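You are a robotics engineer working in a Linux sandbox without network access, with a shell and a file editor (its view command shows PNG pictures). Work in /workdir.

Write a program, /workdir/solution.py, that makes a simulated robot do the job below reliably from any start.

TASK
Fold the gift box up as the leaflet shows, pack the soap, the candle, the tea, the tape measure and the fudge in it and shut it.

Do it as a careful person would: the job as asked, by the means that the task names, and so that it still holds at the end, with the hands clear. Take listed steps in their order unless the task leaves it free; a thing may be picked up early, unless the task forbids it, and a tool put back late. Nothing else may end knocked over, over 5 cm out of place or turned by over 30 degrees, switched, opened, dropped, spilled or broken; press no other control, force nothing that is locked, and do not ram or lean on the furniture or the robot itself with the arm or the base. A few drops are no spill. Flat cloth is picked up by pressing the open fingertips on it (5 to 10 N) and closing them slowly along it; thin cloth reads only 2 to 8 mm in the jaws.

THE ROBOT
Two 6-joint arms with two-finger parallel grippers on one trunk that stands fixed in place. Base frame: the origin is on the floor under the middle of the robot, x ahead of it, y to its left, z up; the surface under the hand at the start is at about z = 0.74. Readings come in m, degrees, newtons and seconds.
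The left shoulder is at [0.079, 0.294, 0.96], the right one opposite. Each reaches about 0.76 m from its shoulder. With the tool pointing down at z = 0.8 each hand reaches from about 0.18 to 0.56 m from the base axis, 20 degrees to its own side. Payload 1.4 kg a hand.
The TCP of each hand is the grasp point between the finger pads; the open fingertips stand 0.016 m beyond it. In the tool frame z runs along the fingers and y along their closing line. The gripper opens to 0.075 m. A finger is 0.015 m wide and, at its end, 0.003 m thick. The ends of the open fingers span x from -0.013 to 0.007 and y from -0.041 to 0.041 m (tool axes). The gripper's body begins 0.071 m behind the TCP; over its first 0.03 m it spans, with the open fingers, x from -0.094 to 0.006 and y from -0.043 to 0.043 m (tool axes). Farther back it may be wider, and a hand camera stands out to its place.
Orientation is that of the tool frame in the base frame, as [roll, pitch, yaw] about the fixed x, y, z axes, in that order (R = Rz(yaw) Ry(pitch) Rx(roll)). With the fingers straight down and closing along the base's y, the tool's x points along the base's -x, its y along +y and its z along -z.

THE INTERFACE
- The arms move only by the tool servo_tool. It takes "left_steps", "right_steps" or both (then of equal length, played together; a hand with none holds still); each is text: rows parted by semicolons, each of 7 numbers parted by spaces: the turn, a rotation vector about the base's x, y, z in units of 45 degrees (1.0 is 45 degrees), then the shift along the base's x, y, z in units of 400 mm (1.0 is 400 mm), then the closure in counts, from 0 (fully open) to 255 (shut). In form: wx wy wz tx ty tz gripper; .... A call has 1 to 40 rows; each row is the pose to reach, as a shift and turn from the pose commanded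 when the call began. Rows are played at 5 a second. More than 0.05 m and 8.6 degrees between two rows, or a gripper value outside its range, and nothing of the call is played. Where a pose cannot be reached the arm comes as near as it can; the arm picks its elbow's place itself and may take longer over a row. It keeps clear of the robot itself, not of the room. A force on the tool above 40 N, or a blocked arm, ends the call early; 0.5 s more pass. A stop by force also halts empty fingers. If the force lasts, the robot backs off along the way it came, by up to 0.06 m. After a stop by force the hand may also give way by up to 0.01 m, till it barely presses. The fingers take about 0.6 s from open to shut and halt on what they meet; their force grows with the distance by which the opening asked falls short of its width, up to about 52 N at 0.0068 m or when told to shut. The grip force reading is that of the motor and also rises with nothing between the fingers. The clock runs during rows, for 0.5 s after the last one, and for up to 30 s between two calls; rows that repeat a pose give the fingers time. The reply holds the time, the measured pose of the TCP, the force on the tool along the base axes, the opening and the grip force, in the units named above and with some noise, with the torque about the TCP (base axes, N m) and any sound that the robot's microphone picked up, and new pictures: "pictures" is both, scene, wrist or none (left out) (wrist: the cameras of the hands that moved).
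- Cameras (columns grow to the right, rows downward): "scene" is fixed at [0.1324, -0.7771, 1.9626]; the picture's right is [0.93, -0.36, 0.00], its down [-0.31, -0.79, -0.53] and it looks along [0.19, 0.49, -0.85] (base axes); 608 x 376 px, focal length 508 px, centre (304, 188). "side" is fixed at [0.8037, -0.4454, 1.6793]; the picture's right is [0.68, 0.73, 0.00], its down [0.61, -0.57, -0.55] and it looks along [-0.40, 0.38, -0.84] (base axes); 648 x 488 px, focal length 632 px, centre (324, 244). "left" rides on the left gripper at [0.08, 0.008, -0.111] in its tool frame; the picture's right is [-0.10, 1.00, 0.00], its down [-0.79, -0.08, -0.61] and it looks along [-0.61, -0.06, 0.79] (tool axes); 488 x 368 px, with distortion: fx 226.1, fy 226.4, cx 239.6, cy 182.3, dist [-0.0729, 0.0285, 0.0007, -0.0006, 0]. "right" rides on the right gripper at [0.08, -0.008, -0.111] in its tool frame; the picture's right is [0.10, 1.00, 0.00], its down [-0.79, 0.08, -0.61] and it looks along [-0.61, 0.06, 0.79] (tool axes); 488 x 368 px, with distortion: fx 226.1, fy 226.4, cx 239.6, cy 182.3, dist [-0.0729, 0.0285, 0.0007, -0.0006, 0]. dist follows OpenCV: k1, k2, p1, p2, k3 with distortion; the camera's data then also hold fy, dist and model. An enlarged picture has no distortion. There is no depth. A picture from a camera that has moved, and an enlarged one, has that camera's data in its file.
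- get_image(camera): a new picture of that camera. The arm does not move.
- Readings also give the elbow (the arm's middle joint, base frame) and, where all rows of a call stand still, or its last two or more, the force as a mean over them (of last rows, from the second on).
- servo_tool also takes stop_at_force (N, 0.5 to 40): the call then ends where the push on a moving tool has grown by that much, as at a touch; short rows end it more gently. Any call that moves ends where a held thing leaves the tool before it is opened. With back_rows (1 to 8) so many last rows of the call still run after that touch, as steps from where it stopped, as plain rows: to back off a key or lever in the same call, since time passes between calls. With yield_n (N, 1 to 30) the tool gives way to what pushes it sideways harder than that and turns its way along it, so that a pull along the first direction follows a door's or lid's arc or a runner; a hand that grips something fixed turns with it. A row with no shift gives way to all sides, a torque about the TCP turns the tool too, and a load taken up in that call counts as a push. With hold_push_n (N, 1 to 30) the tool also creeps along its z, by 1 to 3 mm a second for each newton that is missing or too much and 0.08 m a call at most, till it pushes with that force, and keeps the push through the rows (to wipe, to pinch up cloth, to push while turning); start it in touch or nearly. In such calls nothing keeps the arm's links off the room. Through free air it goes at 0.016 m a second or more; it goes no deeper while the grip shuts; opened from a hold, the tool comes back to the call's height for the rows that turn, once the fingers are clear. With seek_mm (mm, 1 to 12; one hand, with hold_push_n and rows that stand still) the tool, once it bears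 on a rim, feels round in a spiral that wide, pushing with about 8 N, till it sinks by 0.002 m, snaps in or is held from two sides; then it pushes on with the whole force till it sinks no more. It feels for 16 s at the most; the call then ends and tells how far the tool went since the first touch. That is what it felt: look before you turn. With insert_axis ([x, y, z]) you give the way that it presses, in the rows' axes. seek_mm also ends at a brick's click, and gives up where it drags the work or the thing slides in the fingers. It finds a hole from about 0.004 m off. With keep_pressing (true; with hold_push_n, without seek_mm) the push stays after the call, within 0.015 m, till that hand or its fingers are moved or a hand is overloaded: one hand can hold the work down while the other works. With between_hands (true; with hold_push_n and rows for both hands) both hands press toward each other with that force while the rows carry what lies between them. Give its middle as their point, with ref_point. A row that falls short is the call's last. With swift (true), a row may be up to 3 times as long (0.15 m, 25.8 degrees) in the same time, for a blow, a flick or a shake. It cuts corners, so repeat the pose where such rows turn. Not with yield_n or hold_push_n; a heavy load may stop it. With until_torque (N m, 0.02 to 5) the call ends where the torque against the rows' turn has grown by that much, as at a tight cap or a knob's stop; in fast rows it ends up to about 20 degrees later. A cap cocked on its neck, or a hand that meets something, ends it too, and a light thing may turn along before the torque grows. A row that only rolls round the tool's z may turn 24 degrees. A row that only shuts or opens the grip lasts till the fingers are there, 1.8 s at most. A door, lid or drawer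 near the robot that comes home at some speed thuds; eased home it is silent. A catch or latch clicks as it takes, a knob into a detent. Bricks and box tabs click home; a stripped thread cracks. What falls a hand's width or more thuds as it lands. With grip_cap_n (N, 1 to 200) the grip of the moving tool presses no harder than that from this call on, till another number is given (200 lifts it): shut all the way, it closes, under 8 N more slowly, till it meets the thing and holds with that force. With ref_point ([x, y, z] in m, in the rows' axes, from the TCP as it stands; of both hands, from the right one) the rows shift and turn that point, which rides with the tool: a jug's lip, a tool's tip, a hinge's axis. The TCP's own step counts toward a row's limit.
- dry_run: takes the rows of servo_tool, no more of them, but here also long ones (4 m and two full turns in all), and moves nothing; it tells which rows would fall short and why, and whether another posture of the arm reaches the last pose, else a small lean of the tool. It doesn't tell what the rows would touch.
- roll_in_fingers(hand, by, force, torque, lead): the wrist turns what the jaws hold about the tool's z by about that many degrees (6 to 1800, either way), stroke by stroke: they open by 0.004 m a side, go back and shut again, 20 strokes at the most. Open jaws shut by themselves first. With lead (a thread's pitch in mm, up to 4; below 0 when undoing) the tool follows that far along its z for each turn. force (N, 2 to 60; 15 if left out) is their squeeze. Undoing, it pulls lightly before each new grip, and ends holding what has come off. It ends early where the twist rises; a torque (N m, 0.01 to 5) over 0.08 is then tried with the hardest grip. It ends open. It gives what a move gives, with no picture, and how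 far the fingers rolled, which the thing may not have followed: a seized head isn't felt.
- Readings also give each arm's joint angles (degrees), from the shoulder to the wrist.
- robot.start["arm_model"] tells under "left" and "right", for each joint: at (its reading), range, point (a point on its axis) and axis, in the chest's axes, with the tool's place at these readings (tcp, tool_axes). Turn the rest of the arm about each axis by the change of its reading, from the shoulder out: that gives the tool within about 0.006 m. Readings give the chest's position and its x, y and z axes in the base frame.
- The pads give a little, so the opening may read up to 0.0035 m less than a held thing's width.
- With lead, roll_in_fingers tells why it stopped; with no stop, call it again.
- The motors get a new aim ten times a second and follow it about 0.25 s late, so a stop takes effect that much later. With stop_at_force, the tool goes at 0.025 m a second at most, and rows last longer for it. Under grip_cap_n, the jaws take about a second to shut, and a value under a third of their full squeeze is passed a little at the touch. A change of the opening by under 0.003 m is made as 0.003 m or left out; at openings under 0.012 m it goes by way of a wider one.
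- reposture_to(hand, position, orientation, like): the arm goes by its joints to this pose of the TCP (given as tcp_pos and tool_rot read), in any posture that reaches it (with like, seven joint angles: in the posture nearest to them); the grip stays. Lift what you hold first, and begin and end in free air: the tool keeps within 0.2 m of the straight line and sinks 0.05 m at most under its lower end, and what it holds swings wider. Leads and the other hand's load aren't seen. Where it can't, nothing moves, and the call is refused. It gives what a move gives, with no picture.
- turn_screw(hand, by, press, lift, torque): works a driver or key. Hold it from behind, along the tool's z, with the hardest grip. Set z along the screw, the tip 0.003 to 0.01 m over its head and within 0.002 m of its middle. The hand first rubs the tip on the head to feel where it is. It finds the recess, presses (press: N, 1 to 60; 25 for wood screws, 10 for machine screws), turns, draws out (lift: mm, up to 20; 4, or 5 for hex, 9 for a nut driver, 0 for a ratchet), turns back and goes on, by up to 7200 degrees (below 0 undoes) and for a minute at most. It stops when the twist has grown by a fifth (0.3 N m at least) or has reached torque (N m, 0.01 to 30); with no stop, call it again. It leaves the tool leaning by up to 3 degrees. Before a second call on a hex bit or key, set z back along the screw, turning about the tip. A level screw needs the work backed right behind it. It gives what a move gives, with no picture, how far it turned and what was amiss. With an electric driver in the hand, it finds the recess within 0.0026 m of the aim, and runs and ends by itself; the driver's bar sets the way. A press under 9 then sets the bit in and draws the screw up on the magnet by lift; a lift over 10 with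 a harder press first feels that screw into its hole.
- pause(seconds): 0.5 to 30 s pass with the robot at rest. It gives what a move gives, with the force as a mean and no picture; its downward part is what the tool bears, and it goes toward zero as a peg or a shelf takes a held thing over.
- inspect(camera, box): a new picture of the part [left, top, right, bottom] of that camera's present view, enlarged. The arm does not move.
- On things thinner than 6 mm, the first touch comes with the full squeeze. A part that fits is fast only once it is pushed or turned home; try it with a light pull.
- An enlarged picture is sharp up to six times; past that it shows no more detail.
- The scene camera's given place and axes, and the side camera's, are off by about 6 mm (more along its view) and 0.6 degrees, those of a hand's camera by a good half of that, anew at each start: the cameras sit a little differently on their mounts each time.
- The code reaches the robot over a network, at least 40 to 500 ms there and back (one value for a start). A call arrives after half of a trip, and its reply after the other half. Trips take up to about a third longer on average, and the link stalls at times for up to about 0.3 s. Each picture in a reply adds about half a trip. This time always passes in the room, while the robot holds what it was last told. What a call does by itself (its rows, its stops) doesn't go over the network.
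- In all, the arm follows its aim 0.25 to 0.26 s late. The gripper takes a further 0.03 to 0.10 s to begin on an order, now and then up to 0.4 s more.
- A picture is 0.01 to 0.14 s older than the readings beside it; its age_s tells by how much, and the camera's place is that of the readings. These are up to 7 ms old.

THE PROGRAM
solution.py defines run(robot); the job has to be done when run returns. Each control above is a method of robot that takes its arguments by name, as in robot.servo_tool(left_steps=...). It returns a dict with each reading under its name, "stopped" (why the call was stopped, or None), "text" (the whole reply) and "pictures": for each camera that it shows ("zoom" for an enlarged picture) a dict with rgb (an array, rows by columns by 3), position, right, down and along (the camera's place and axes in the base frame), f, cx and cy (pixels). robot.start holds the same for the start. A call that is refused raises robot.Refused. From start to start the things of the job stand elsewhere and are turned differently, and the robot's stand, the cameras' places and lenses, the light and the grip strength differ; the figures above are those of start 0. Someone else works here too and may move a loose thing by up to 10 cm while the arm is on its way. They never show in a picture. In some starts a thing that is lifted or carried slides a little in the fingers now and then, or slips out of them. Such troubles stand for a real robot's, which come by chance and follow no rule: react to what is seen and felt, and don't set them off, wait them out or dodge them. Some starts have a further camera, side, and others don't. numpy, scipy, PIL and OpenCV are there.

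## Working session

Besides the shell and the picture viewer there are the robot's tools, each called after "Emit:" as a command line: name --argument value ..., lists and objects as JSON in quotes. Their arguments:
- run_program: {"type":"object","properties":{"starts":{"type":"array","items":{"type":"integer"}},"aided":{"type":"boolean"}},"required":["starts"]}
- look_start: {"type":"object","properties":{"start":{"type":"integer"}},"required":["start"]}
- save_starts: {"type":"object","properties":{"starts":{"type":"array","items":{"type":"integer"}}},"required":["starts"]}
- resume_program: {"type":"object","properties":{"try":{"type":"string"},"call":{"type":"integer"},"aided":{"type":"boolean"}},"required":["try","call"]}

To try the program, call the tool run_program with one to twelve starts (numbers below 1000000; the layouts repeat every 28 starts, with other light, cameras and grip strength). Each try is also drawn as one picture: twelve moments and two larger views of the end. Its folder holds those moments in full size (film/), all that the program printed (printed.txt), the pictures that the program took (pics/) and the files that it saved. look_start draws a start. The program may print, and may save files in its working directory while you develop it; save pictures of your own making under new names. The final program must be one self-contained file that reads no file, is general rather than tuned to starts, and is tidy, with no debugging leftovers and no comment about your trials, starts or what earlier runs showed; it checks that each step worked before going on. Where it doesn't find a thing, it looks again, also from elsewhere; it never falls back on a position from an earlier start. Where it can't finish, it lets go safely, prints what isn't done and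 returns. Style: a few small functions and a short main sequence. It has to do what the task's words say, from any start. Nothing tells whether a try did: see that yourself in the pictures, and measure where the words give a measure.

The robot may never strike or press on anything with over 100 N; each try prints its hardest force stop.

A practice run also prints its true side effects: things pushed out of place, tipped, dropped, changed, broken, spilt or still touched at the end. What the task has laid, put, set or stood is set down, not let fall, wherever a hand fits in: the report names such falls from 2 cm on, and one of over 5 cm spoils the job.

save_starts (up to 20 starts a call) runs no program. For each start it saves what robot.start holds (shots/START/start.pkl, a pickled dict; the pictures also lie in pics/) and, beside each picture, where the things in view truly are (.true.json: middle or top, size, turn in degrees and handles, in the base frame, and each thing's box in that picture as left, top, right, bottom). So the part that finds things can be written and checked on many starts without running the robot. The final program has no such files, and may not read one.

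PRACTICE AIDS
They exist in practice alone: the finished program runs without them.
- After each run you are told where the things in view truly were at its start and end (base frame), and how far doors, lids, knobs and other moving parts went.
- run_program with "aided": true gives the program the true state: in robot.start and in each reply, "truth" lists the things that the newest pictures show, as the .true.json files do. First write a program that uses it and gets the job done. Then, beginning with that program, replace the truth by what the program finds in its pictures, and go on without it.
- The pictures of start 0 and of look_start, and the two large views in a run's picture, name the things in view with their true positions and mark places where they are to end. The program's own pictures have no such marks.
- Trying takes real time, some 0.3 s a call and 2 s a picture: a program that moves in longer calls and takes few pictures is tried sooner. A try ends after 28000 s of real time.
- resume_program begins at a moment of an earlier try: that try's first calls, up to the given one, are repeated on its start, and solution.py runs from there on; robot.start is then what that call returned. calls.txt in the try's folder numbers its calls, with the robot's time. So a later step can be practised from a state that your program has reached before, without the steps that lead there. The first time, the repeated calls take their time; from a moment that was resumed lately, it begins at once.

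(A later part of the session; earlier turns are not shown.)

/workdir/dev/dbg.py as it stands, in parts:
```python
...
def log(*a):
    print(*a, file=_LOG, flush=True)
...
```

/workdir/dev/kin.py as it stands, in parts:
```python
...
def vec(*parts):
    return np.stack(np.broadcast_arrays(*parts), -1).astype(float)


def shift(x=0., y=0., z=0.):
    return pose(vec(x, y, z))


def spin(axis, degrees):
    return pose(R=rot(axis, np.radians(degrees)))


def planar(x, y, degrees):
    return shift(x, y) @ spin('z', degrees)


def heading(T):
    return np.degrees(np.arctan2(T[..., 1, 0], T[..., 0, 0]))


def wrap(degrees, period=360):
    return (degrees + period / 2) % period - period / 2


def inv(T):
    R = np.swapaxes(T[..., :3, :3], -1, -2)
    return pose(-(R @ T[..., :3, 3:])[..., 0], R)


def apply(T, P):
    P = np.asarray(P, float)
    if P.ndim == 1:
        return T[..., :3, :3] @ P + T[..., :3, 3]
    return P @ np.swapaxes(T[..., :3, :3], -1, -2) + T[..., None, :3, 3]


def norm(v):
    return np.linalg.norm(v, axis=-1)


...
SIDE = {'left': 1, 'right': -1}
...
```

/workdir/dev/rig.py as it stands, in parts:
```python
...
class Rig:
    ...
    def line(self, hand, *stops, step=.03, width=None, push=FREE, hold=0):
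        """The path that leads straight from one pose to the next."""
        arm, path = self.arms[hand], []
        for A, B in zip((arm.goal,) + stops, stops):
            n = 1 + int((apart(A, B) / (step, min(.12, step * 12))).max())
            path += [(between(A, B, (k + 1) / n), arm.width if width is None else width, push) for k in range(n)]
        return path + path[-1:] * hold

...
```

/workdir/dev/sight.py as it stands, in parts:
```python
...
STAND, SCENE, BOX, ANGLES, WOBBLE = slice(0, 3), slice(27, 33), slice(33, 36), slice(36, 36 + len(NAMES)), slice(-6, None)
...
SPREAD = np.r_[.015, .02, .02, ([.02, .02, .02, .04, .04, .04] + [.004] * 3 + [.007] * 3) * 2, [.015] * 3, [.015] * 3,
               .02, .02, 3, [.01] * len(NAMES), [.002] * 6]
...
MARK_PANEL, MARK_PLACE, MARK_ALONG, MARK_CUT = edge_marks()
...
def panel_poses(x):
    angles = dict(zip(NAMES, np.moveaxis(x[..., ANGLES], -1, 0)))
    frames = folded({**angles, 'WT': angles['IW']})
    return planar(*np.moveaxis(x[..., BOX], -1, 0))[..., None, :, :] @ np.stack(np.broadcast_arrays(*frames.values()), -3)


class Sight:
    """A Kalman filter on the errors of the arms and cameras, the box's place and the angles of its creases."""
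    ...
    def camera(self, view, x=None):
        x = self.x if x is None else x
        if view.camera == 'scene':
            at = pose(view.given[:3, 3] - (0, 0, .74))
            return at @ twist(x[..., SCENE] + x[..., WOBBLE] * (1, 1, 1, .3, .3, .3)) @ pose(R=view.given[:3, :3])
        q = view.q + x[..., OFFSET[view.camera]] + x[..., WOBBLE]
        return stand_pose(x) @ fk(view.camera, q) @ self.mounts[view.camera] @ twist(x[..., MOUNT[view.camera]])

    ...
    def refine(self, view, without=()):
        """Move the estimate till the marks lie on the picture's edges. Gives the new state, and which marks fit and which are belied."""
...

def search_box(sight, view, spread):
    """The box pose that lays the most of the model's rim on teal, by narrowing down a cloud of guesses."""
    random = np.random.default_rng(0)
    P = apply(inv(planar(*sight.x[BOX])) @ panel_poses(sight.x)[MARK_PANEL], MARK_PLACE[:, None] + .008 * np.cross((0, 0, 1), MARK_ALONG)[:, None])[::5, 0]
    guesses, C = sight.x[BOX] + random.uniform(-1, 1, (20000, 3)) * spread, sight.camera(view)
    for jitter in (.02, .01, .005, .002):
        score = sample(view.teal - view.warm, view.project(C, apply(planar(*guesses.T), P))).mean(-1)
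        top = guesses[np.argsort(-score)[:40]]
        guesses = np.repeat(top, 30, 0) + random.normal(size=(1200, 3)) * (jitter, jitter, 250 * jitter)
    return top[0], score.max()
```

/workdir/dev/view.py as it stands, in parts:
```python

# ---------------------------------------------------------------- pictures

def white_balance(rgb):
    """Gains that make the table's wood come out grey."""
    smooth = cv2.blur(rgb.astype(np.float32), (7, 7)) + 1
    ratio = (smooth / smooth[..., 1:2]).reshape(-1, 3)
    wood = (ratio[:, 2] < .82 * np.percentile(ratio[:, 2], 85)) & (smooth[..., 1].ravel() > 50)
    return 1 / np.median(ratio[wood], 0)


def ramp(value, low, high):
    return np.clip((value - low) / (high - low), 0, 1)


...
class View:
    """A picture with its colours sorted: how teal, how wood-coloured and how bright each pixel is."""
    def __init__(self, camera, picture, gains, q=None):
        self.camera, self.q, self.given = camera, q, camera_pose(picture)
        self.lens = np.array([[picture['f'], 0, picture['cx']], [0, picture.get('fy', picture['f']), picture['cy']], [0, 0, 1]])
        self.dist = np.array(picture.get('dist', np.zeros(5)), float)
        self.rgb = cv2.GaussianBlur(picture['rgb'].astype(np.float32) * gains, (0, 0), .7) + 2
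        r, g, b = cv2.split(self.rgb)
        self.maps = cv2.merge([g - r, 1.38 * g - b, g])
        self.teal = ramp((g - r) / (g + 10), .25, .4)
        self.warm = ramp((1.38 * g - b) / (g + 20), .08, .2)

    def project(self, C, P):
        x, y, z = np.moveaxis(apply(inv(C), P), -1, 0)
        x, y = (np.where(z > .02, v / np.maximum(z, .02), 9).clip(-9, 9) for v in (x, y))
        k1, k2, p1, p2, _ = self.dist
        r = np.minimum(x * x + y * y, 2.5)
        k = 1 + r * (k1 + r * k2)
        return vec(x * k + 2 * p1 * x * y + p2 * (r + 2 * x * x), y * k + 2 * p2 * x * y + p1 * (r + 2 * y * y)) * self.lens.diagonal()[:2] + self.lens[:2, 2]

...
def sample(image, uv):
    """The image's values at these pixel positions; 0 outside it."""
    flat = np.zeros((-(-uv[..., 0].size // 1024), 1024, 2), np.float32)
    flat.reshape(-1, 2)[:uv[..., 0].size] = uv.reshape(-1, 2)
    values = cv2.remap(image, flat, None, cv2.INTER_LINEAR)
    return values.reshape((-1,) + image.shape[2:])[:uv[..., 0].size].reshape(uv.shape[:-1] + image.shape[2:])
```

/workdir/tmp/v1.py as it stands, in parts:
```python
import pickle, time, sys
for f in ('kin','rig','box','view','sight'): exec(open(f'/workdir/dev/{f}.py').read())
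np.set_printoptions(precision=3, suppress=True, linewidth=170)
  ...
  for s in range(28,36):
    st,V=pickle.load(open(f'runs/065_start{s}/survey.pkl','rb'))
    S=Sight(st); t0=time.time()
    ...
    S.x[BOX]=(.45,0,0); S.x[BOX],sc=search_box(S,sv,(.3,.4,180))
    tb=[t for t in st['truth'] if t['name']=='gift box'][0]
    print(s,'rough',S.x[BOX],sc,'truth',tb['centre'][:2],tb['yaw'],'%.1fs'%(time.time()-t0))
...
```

View /workdir/tmp/m.png

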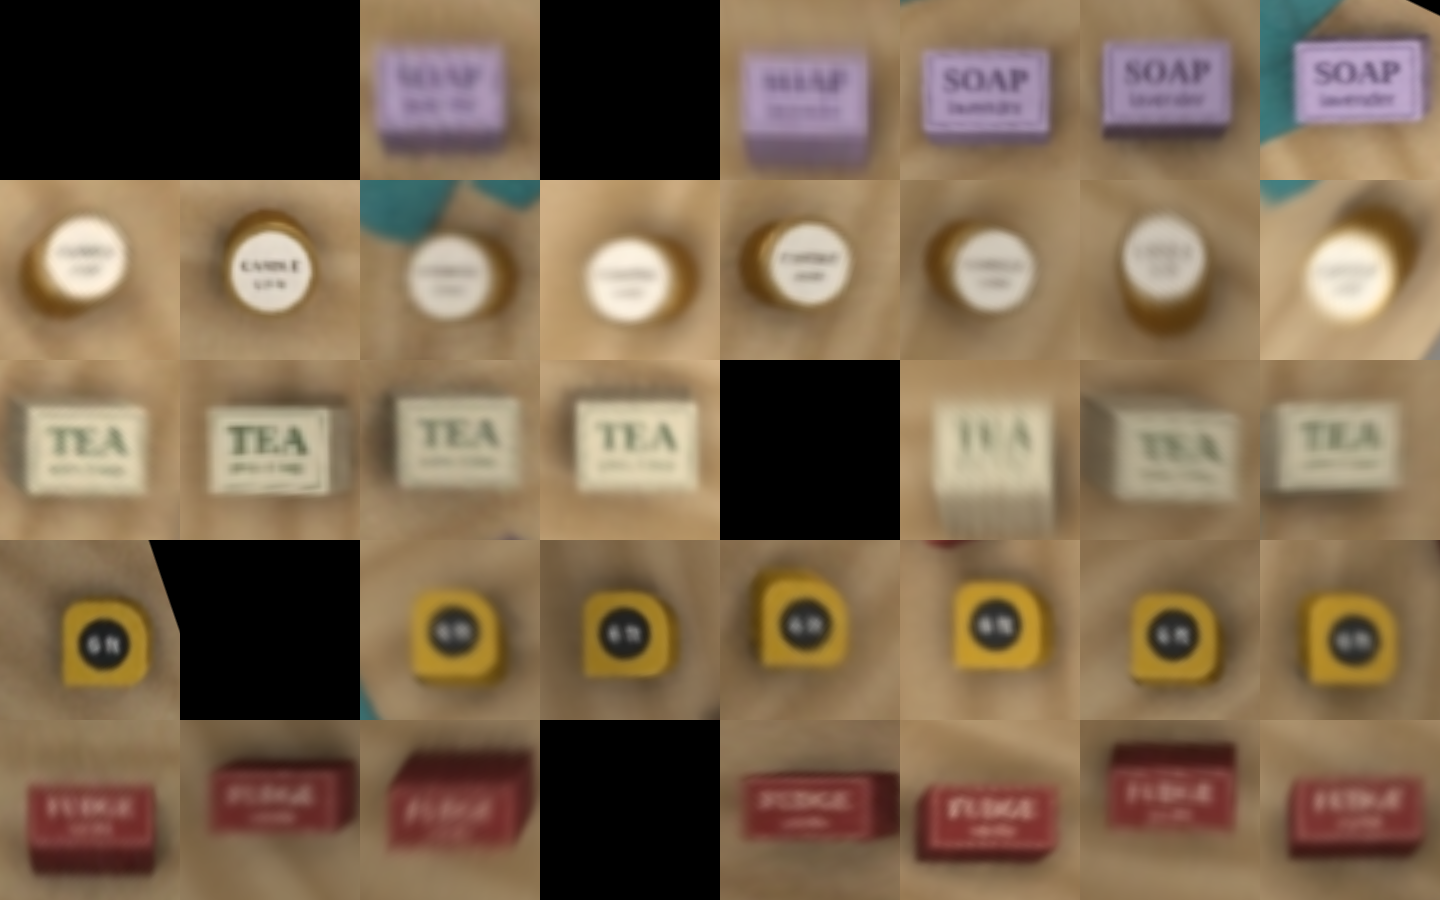

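```bash
cd /workdir; cat > dev/things.py <<'E'


# ---------------------------------------------------------------- the things to pack

HEIGHT = .02


class Thing:
    """Size, corner radii, turn of symmetry, colours against the wood's, grip force, and the place in the box with the hand's lean there."""

    def __init__(self, length, width, corners, alike, colours, squeeze, slot):
        self.length, self.width, self.alike, self.colours, self.squeeze, self.slot = length, width, alike, colours, squeeze, slot
        arcs = [shift(x * (length / 2 - r), y * (width / 2 - r)) @ spin('z', 90 * k + np.arange(0, 91, 30)) @ shift(r)
                for k, ((x, y), r) in enumerate(zip(((1, 1), (-1, 1), (-1, -1), (1, -1)), np.broadcast_to(corners, 4)))]
        corners = np.concatenate(arcs + arcs[:1])[:17, :3, 3]
        run = np.r_[0, np.cumsum(norm(np.diff(corners, axis=0)))]
        self.outline = vec(*(np.interp(np.linspace(0, run[-1], 32, endpoint=False), run, c) for c in corners.T))
        self.radius = norm(corners).max()


THINGS = {'tape measure': Thing(.05, .048, (.02, .01, .004, .012), 90, [(.05, -.9, .1, .5)], 14, (.048, .003, 0, 0)),
          'candle': Thing(.054, .054, .027, 15, [(-.135, .235, .06, .05), (.25, -.7, .17, .5)], 14, (.007, .051, 90, 0)),
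          'fudge': Thing(.072, .036, .001, 180, [(.75, .22, .5, .25)], 6, (.036, -.051, 0, -7)),
          'tea': Thing(.066, .048, .001, 180, [(-.15, .13, .08, .07)], 10, (-.04, -.045, 0, -7)),
          'soap': Thing(.07, .045, .001, 180, [(-.02, .56, .13, .2)], 12, (-.049, .02, 90, 7))}
E
python3 - <<'E'
s=open('/workdir/dev/view.py').read()
s=s.replace("""        self.rgb = cv2.GaussianBlur(picture['rgb'].astype(np.float32) * gains, (0, 0), .7) + 2
        r, g, b = cv2.split(self.rgb)
""","""        self.rgb = cv2.GaussianBlur(picture['rgb'].astype(np.float32) * gains, (0, 0), .7) + 2
        r, g, b = cv2.split(self.rgb)
        self.redness, self.blueness, self.green = np.log(r / g), np.log(b / g), g
""")
s=s.replace("""    def project(self""","""    def like(self, redness, blueness, red_spread, blue_spread):
        return ramp(np.hypot((self.redness - redness) / red_spread, (self.blueness - blueness) / blue_spread), 1.2, .8).astype(np.float32)

    def project(self""")
open('/workdir/dev/view.py','w').write(s)
s=open('/workdir/dev/sight.py').read()
s=s[:s.index("\n\ndef search_box")]
open('/workdir/dev/sight.py','w').write(s)
E
cat > dev/find.py <<'E'


# ---------------------------------------------------------------- finding things on the table

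RANDOM = np.random.default_rng(0)


def narrow(score, guesses, jitters, size):
    """The best (x, y, turn) and its score, by breeding ever closer guesses from the best ones."""
    for jitter in jitters:
        top = guesses[np.argsort(-score(planar(*guesses.T)))[:25]]
        guesses = np.vstack([top, np.repeat(top, 20, 0) + RANDOM.normal(size=(500, 3)) * (jitter, jitter, 57 * jitter / size)])
    scores = score(planar(*guesses.T))
    return guesses[scores.argmax()], scores.max()


def scatter(middle, spread, n):
    return middle + RANDOM.uniform(-1, 1, (n, 3)) * spread


def search_box(sight, view, spread):
    """The box pose that lays the most of the model's rim on teal."""
    inward = MARK_PLACE + .008 * np.cross((0, 0, 1), MARK_ALONG)
    P = apply(inv(planar(*sight.x[BOX])) @ panel_poses(sight.x)[MARK_PANEL], inward[:, None])[::8, 0]
    C, image = sight.camera(view), view.teal - view.warm
    return narrow(lambda B: sample(image, view.project(C, apply(B, P))).mean(-1), scatter(sight.x[BOX], spread, 10000), (.02, .01, .005, .002), .2)


def search_thing(sight, view, name, allowed, floor=0.):
    """Where a thing's shape is best filled with its colours and set off from what is round it, and how well, from 0 to 1."""
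    thing, C = THINGS[name], sight.camera(view)
    mask = cv2.morphologyEx(np.max([view.like(*colour) for colour in thing.colours], 0), cv2.MORPH_CLOSE, np.ones((3, 3)))
    seeds = np.argwhere(cv2.blur(view.like(*thing.colours[-1]), (2, 2)) > .7)[:, ::-1]
    rays = view.rays(C, seeds) if len(seeds) else np.zeros((0, 3))
    seeds = (C[:3, 3] + rays * (floor + HEIGHT / 2 - C[2, 3]) / rays[:, 2:])[rays[:, 2] < -.1]
    seeds = seeds[allowed(seeds)]
    if len(seeds) < 10:
        return np.eye(4), 0
    image = cv2.GaussianBlur(mask, (0, 0), 1)
    inside = np.vstack([thing.outline * part + (0, 0, floor + z) for part, z in ((.95, .001), (.95, HEIGHT), (.75, HEIGHT))])

    def score(T):
        uv = view.project(C, apply(T, inside))
        middle = uv.mean(-2, keepdims=True)
        return sample(image, uv).mean(-1) - sample(image, middle + 1.9 * (uv[:, :64] - middle)).mean(-1)
    guesses = scatter(seeds[RANDOM.integers(len(seeds), size=1500)] * (1, 1, 0), (.02, .02, 180), 1500)
    place, fit = narrow(score, guesses, (.005, .002, .001, .0004), thing.radius)
    return planar(*place), fit


def on_table(sight, views, P):
    """For points of the table's plane, how many views more show wood there than something grey or white."""
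    votes = 0
    for view in views:
        image = view.like(0, 0, .13, .16) - view.like(-.15, .3, .12, .11)
        image[int(.42 * len(image)):][view.green[int(.42 * len(image)):] < 75] = 0
        votes = votes + sample(image, view.project(sight.camera(view), P.reshape(-1, 3))).reshape(P.shape[:-1])
    return votes


def find_table(sight, views):
    """The table's near edge and its right and left end."""
    def start(axis, along, across):
        P = vec(*(along[:, None], across)[::1 - 2 * axis], 0)
        return along[np.argmin(np.cumsum(on_table(sight, views, P).sum(1)))]
    edge = start(0, np.arange(.1, .45, .002), np.arange(-.5, .5, .02))
    return edge, [start(1, side * np.arange(.9, .4, -.004), edge + np.arange(.04, .3, .01)) for side in (-1, 1)]


def find_leaflet(sight, views, edge):
    """The foot of the leaflet, with y toward the robot, and how well it stands out."""
    foot = np.linspace(-.2, .2, 21)
    white, wood = vec(foot, -.012, 0), np.vstack([vec(foot, .012, 0), vec([[-.235], [.235]], np.linspace(-.02, 0, 6), 0).reshape(-1, 3)])

    def score(T):
        return on_table(sight, views, apply(T, wood)).clip(-1, 1).mean(-1) - on_table(sight, views, apply(T, white)).clip(-1, 1).mean(-1)
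    place, fit = narrow(score, scatter((edge + .45, 0, 90), (.17, .45, 30), 6000), (.015, .006, .003), .2)
    return planar(*place), fit / 2
E
cat > tmp/v3.py <<'E'
import sys; sys.path.insert(0,'tmp')
from v1 import *
for f in ('things','find'): exec(open(f'/workdir/dev/{f}.py').read())
ims=[]
for s in range(28,36):
    st,V=pickle.load(open(f'runs/065_start{s}/survey.pkl','rb'))
    p=V[3][0]['pictures']['scene']; t0=time.time()
    S=Sight(st); sv=View('scene',p,white_balance(p['rgb']))
    S.x[BOX]=(.45,0,0); S.x[BOX],sc=search_box(S,sv,(.3,.4,180))
    views=[View(h,V[k][0]['pictures'][h],white_balance(V[1][0]['pictures'][h]['rgb']),V[k][1][h]) for k in (1,0,2) for h in SIDE]
    for v in [sv]+views[:4]:
        S.x,S.P,_,_=S.refine(v); S.x[WOBBLE]=0; S.P[WOBBLE]=0; S.P[:,WOBBLE]=0; S.P[WOBBLE,WOBBLE]=np.diag(SPREAD[WOBBLE]**2)
    tb=[t for t in st['truth'] if t['name']=='gift box'][0]; D=planar(*S.x[BOX])@inv(planar(*tb['centre'][:2],tb['yaw']))
    t1=time.time(); edge,ends=find_table(S,views); L,fit=find_leaflet(S,views[:4],edge); t2=time.time()
    print(s,'box %.2f edge %.3f'%(sc,edge),np.array(ends),'leaflet',L[:2,3],'%.0f %.2f'%(heading(L),fit),'%.1f %.1f'%(t1-t0,t2-t1))
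    allowed=lambda P:(P[:,0]>edge-.02)&(P[:,0]<edge+.7)&(P[:,1]>ends[0]-.02)&(P[:,1]<ends[1]+.02)
    for t in st['truth']:
        if t['name'].startswith('gift'): continue
        T=D@planar(*t['centre'][:2],t['yaw']); out=[]; t0=time.time()
        for v in [sv]+views:
            F,fit=search_thing(S,v,t['name'],allowed); E=inv(T)@F
            out.append('%.2f(%3.0f,%3.0f)'%(fit,norm(E[:2,3])*1000,wrap(heading(E),THINGS[t['name']].alike)) if fit>0.05 else '      -      ')
        print('   %-6s'%t['name'][:6],*out,'%.1fs'%(time.time()-t0))
    X,Y=np.meshgrid(np.arange(1.1,.1,-.003),np.arange(.8,-.8,-.003),indexing='ij')
    im=np.uint8(128+40*on_table(S,views,vec(X,Y,0)).clip(-3,3))[...,None].repeat(3,2).copy()
    px=lambda p:(int((.8-p[1])/.003),int((1.1-p[0])/.003))
    cv2.line(im,px((edge,ends[0])),px((edge,ends[1])),(255,0,0)); [cv2.line(im,px((edge,e)),px((edge+.3,e)),(255,0,0)) for e in ends]
    cv2.line(im,px(apply(L,(.21,0,0))),px(apply(L,(-.21,0,0))),(0,200,0),2); ims.append(im)
ims.append(0*ims[0]); cv2.imwrite('tmp/m.png',np.vstack([np.hstack(ims[i:i+3]) for i in (0,3,6)])[...,::-1])
E
python3 tmp/v3.py
```

```text
28 box 0.99 edge 0.190 [-0.72   0.648] leaflet [ 0.652 -0.048] 101 1.00 0.9 0.2
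   soap   0.65(  2,  5) 0.80(  5,  2)       -             -       0.69(  9,  8)       -             -       0.1s
   candle 0.58( 10,  7) 0.43( 14,  1) 0.44( 18, -7) 0.48( 11,  5) 0.45( 21, -0) 0.49(  3, -6) 0.10(799,  7) 0.2s
   tea    0.59(  4, 11) 0.70(  4, -4) 0.59(  2, 27) 0.73(  2, -2) 0.62(  8, 11) 0.08(161,-26) 0.11(879,-16) 0.2s
   tape m 0.55(  4, -1)       -       0.40(  4,  2) 0.50( 19, -3)       -             -       0.78( 13,  1) 0.1s
   fudge  0.71(  3, -5) 0.64( 12,  5) 0.65(  8, -6) 0.60( 16,  1) 0.66( 11, -0)       -       0.58(  6,-69) 0.2s
29 box 0.99 edge 0.222 [-0.636  0.74 ] leaflet [0.622 0.022] 99 1.00 0.7 0.2
   soap   0.72(  6,  3)       -             -             -       0.62(  1,-52) 0.52(  1,  2)       -       0.2s
   candle 0.51( 15, -6) 0.50(  9, -2)       -       0.27(752, -5) 0.48( 13, -5) 0.51(  8,  5)       -       0.2s
   tea    0.68(  4, -1) 0.76(  1, -1) 0.11(171, 79) 0.71(  4, -0) 0.37(407, 65) 0.74(  6, -2)       -       0.3s
   tape m 0.44( 21,  4)       -       0.34(  6, -2) 0.50( 14, 11)       -             -       0.29(  6,-22) 0.2s
   fudge  0.55( 16, -3)       -       0.73(  6,  5) 0.25( 30,-17) 0.78(  1,  3)       -       0.67( 11, 12) 0.2s
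30 box 0.99 edge 0.338 [-0.628  0.752] leaflet [0.804 0.183] 75 1.00 0.8 0.2
   soap   0.78(  3,  0) 0.71(  7,  3)       -       0.60( 13, 82)       -       0.72(  2, -3)       -       0.2s
   candle 0.47( 11, -2) 0.41( 10,  3) 0.17(607,  0) 0.47( 10, -6) 0.14(604, -1) 0.47(  9,  0) 0.21(606, -2) 0.3s
   tea    0.79(  3,  0) 0.77(  6, -1) 0.18(784, 29) 0.35(460, 22) 0.21(  6,  3) 0.75(  3, -5) 0.48(911, 14) 0.3s
   tape m 0.54( 12, 38)       -       0.71(  2,-17)       -       0.73(  4,  2)       -       0.63(  4,-23) 0.2s
   fudge  0.58(  9, -4) 0.63( 19, 12) 0.61( 14,  4) 0.55(  9, 21) 0.65(  8,  6)       -       0.62(  5,  4) 0.2s
31 box 0.97 edge 0.254 [-0.576  0.804] leaflet [0.664 0.192] 100 1.00 0.8 0.2
   soap   0.69(  2,  0) 0.73(  3, -2)       -             -       0.65(  7, 16) 0.66(  5, -4)       -       0.2s
   candle       -       0.44( 12, -7) 0.14(936, -4) 0.17(919, -1) 0.21( 15,  0) 0.41( 12, -0) 0.16(938, -7) 0.3s
   tea    0.72(  4, -3) 0.78(  5,  0) 0.09(446,-69) 0.30(599, 58) 0.46(  8,-25) 0.75(  3,  1)       -       0.2s
   tape m 0.40( 10,  1)       -       0.80(  6,  0) 0.32(  9,-26)       -             -       0.77(  5,  6) 0.2s
   fudge  0.54( 11,  1)       -       0.56(  6,  2) 0.60(  8, -4)       -             -             -       0.1s
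32 box 0.95 edge 0.258 [-0.596  0.784] leaflet [0.718 0.105] 85 0.98 0.8 0.3
   soap   0.73(  1,  7) 0.69(  5,-84)       -       0.69( 12,  1) 0.60(  3,-38) 0.69(  4, 88)       -       0.2s
   candle 0.59( 17,  2) 0.48( 13, -1) 0.23(808,  1) 0.28( 25,  1) 0.16(803, -5) 0.51( 12, -6) 0.18(812,  2) 0.3s
   tea    0.65(  3,  6) 0.24(599,-31) 0.11(1074,-81) 0.21(549,-88) 0.66(  5,  5)       -       0.30(946,-84) 0.2s
   tape m 0.48( 23, -9)       -       0.77(  1,-10) 0.27( 13,-14) 0.69(  2,-19)       -       0.71(  4,  6) 0.3s
   fudge  0.58( 14,  3)       -       0.38(  3, -2) 0.75(  3,  1) 0.60(  2, -2)       -             -       0.2s
33 box 0.99 edge 0.300 [-0.744  0.636] leaflet [ 0.787 -0.057] 91 1.00 0.9 0.2
   soap   0.81(  1,  4) 0.82(  2, -0)       -       0.84(  3,  0) 0.72(  4,  2)       -             -       0.2s
   candle 0.47(  7,  4) 0.46(  9, -3) 0.20(729,  4) 0.52( 10, -4) 0.08(723, -1) 0.50( 14, -7) 0.21(733, -0) 0.3s
   tea    0.72(  4,  2) 0.60( 12,-89) 0.54(  3, -7) 0.61(  2,  3) 0.52(  3,-46) 0.61(  8, -0) 0.09(555,-71) 0.3s
   tape m 0.66(  7, 11)       -       0.79(  4,  0) 0.48( 13, 27) 0.38(  5,  1)       -       0.75(  1,  2) 0.2s
   fudge  0.59(  4, -7)       -       0.74(  4,  6) 0.41(  4,  2)       -             -       0.69(  7, -1) 0.2s
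34 box 0.97 edge 0.288 [-0.58   0.804] leaflet [0.717 0.005] 100 1.00 0.8 0.2
   soap   0.60(  7,-13) 0.79(  6, -1)       -             -       0.59(  4,  1) 0.81(  0,  2)       -       0.2s
   candle 0.41( 15,  3) 0.52(  9, -1) 0.17(863,  5)       -             -       0.43( 10,  0) 0.16(870, -3) 0.2s
   tea    0.84(505,-14) 0.58(  4,-13) 0.57(  2,  1) 0.62(  5, -6) 0.54(  5,  2) 0.55(  1,  2) 0.28(965,-41) 0.3s
   tape m       -             -       0.77(  2, -4) 0.34( 17, -0) 0.82(  2,  5)       -       0.72(  4, -1) 0.2s
   fudge  0.71(  3, -0) 0.12( 54, 28) 0.65( 12,  1)       -       0.70( 12, -1)       -       0.66( 17,  0) 0.2s
35 box 0.99 edge 0.214 [-0.596  0.788] leaflet [0.645 0.063] 78 1.00 0.8 0.3
   soap   0.75(  8, -2) 0.56(  9,  0)       -             -       0.60(  9, -4) 0.83(  4,  2)       -       0.2s
   candle 0.51(  3,  5)       -             -       0.27(650,  6) 0.42( 12, -5)       -             -       0.2s
   tea    0.69(  3, -2) 0.67(  7,  3) 0.17(1038,  0) 0.34( 32,  3) 0.44( 14, 52) 0.70(  7, -3) 0.24(1037,  1) 0.3s
   tape m 0.55(  5, -1)       -       0.82(  8,  2) 0.50(  9, 15)       -             -       0.80(  6,  3) 0.2s
   fudge  0.54(  2, -6)       -       0.65(  6,  0) 0.23( 29, -3) 0.73(  6,  7)       -       0.70(  9,  1) 0.2s
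```

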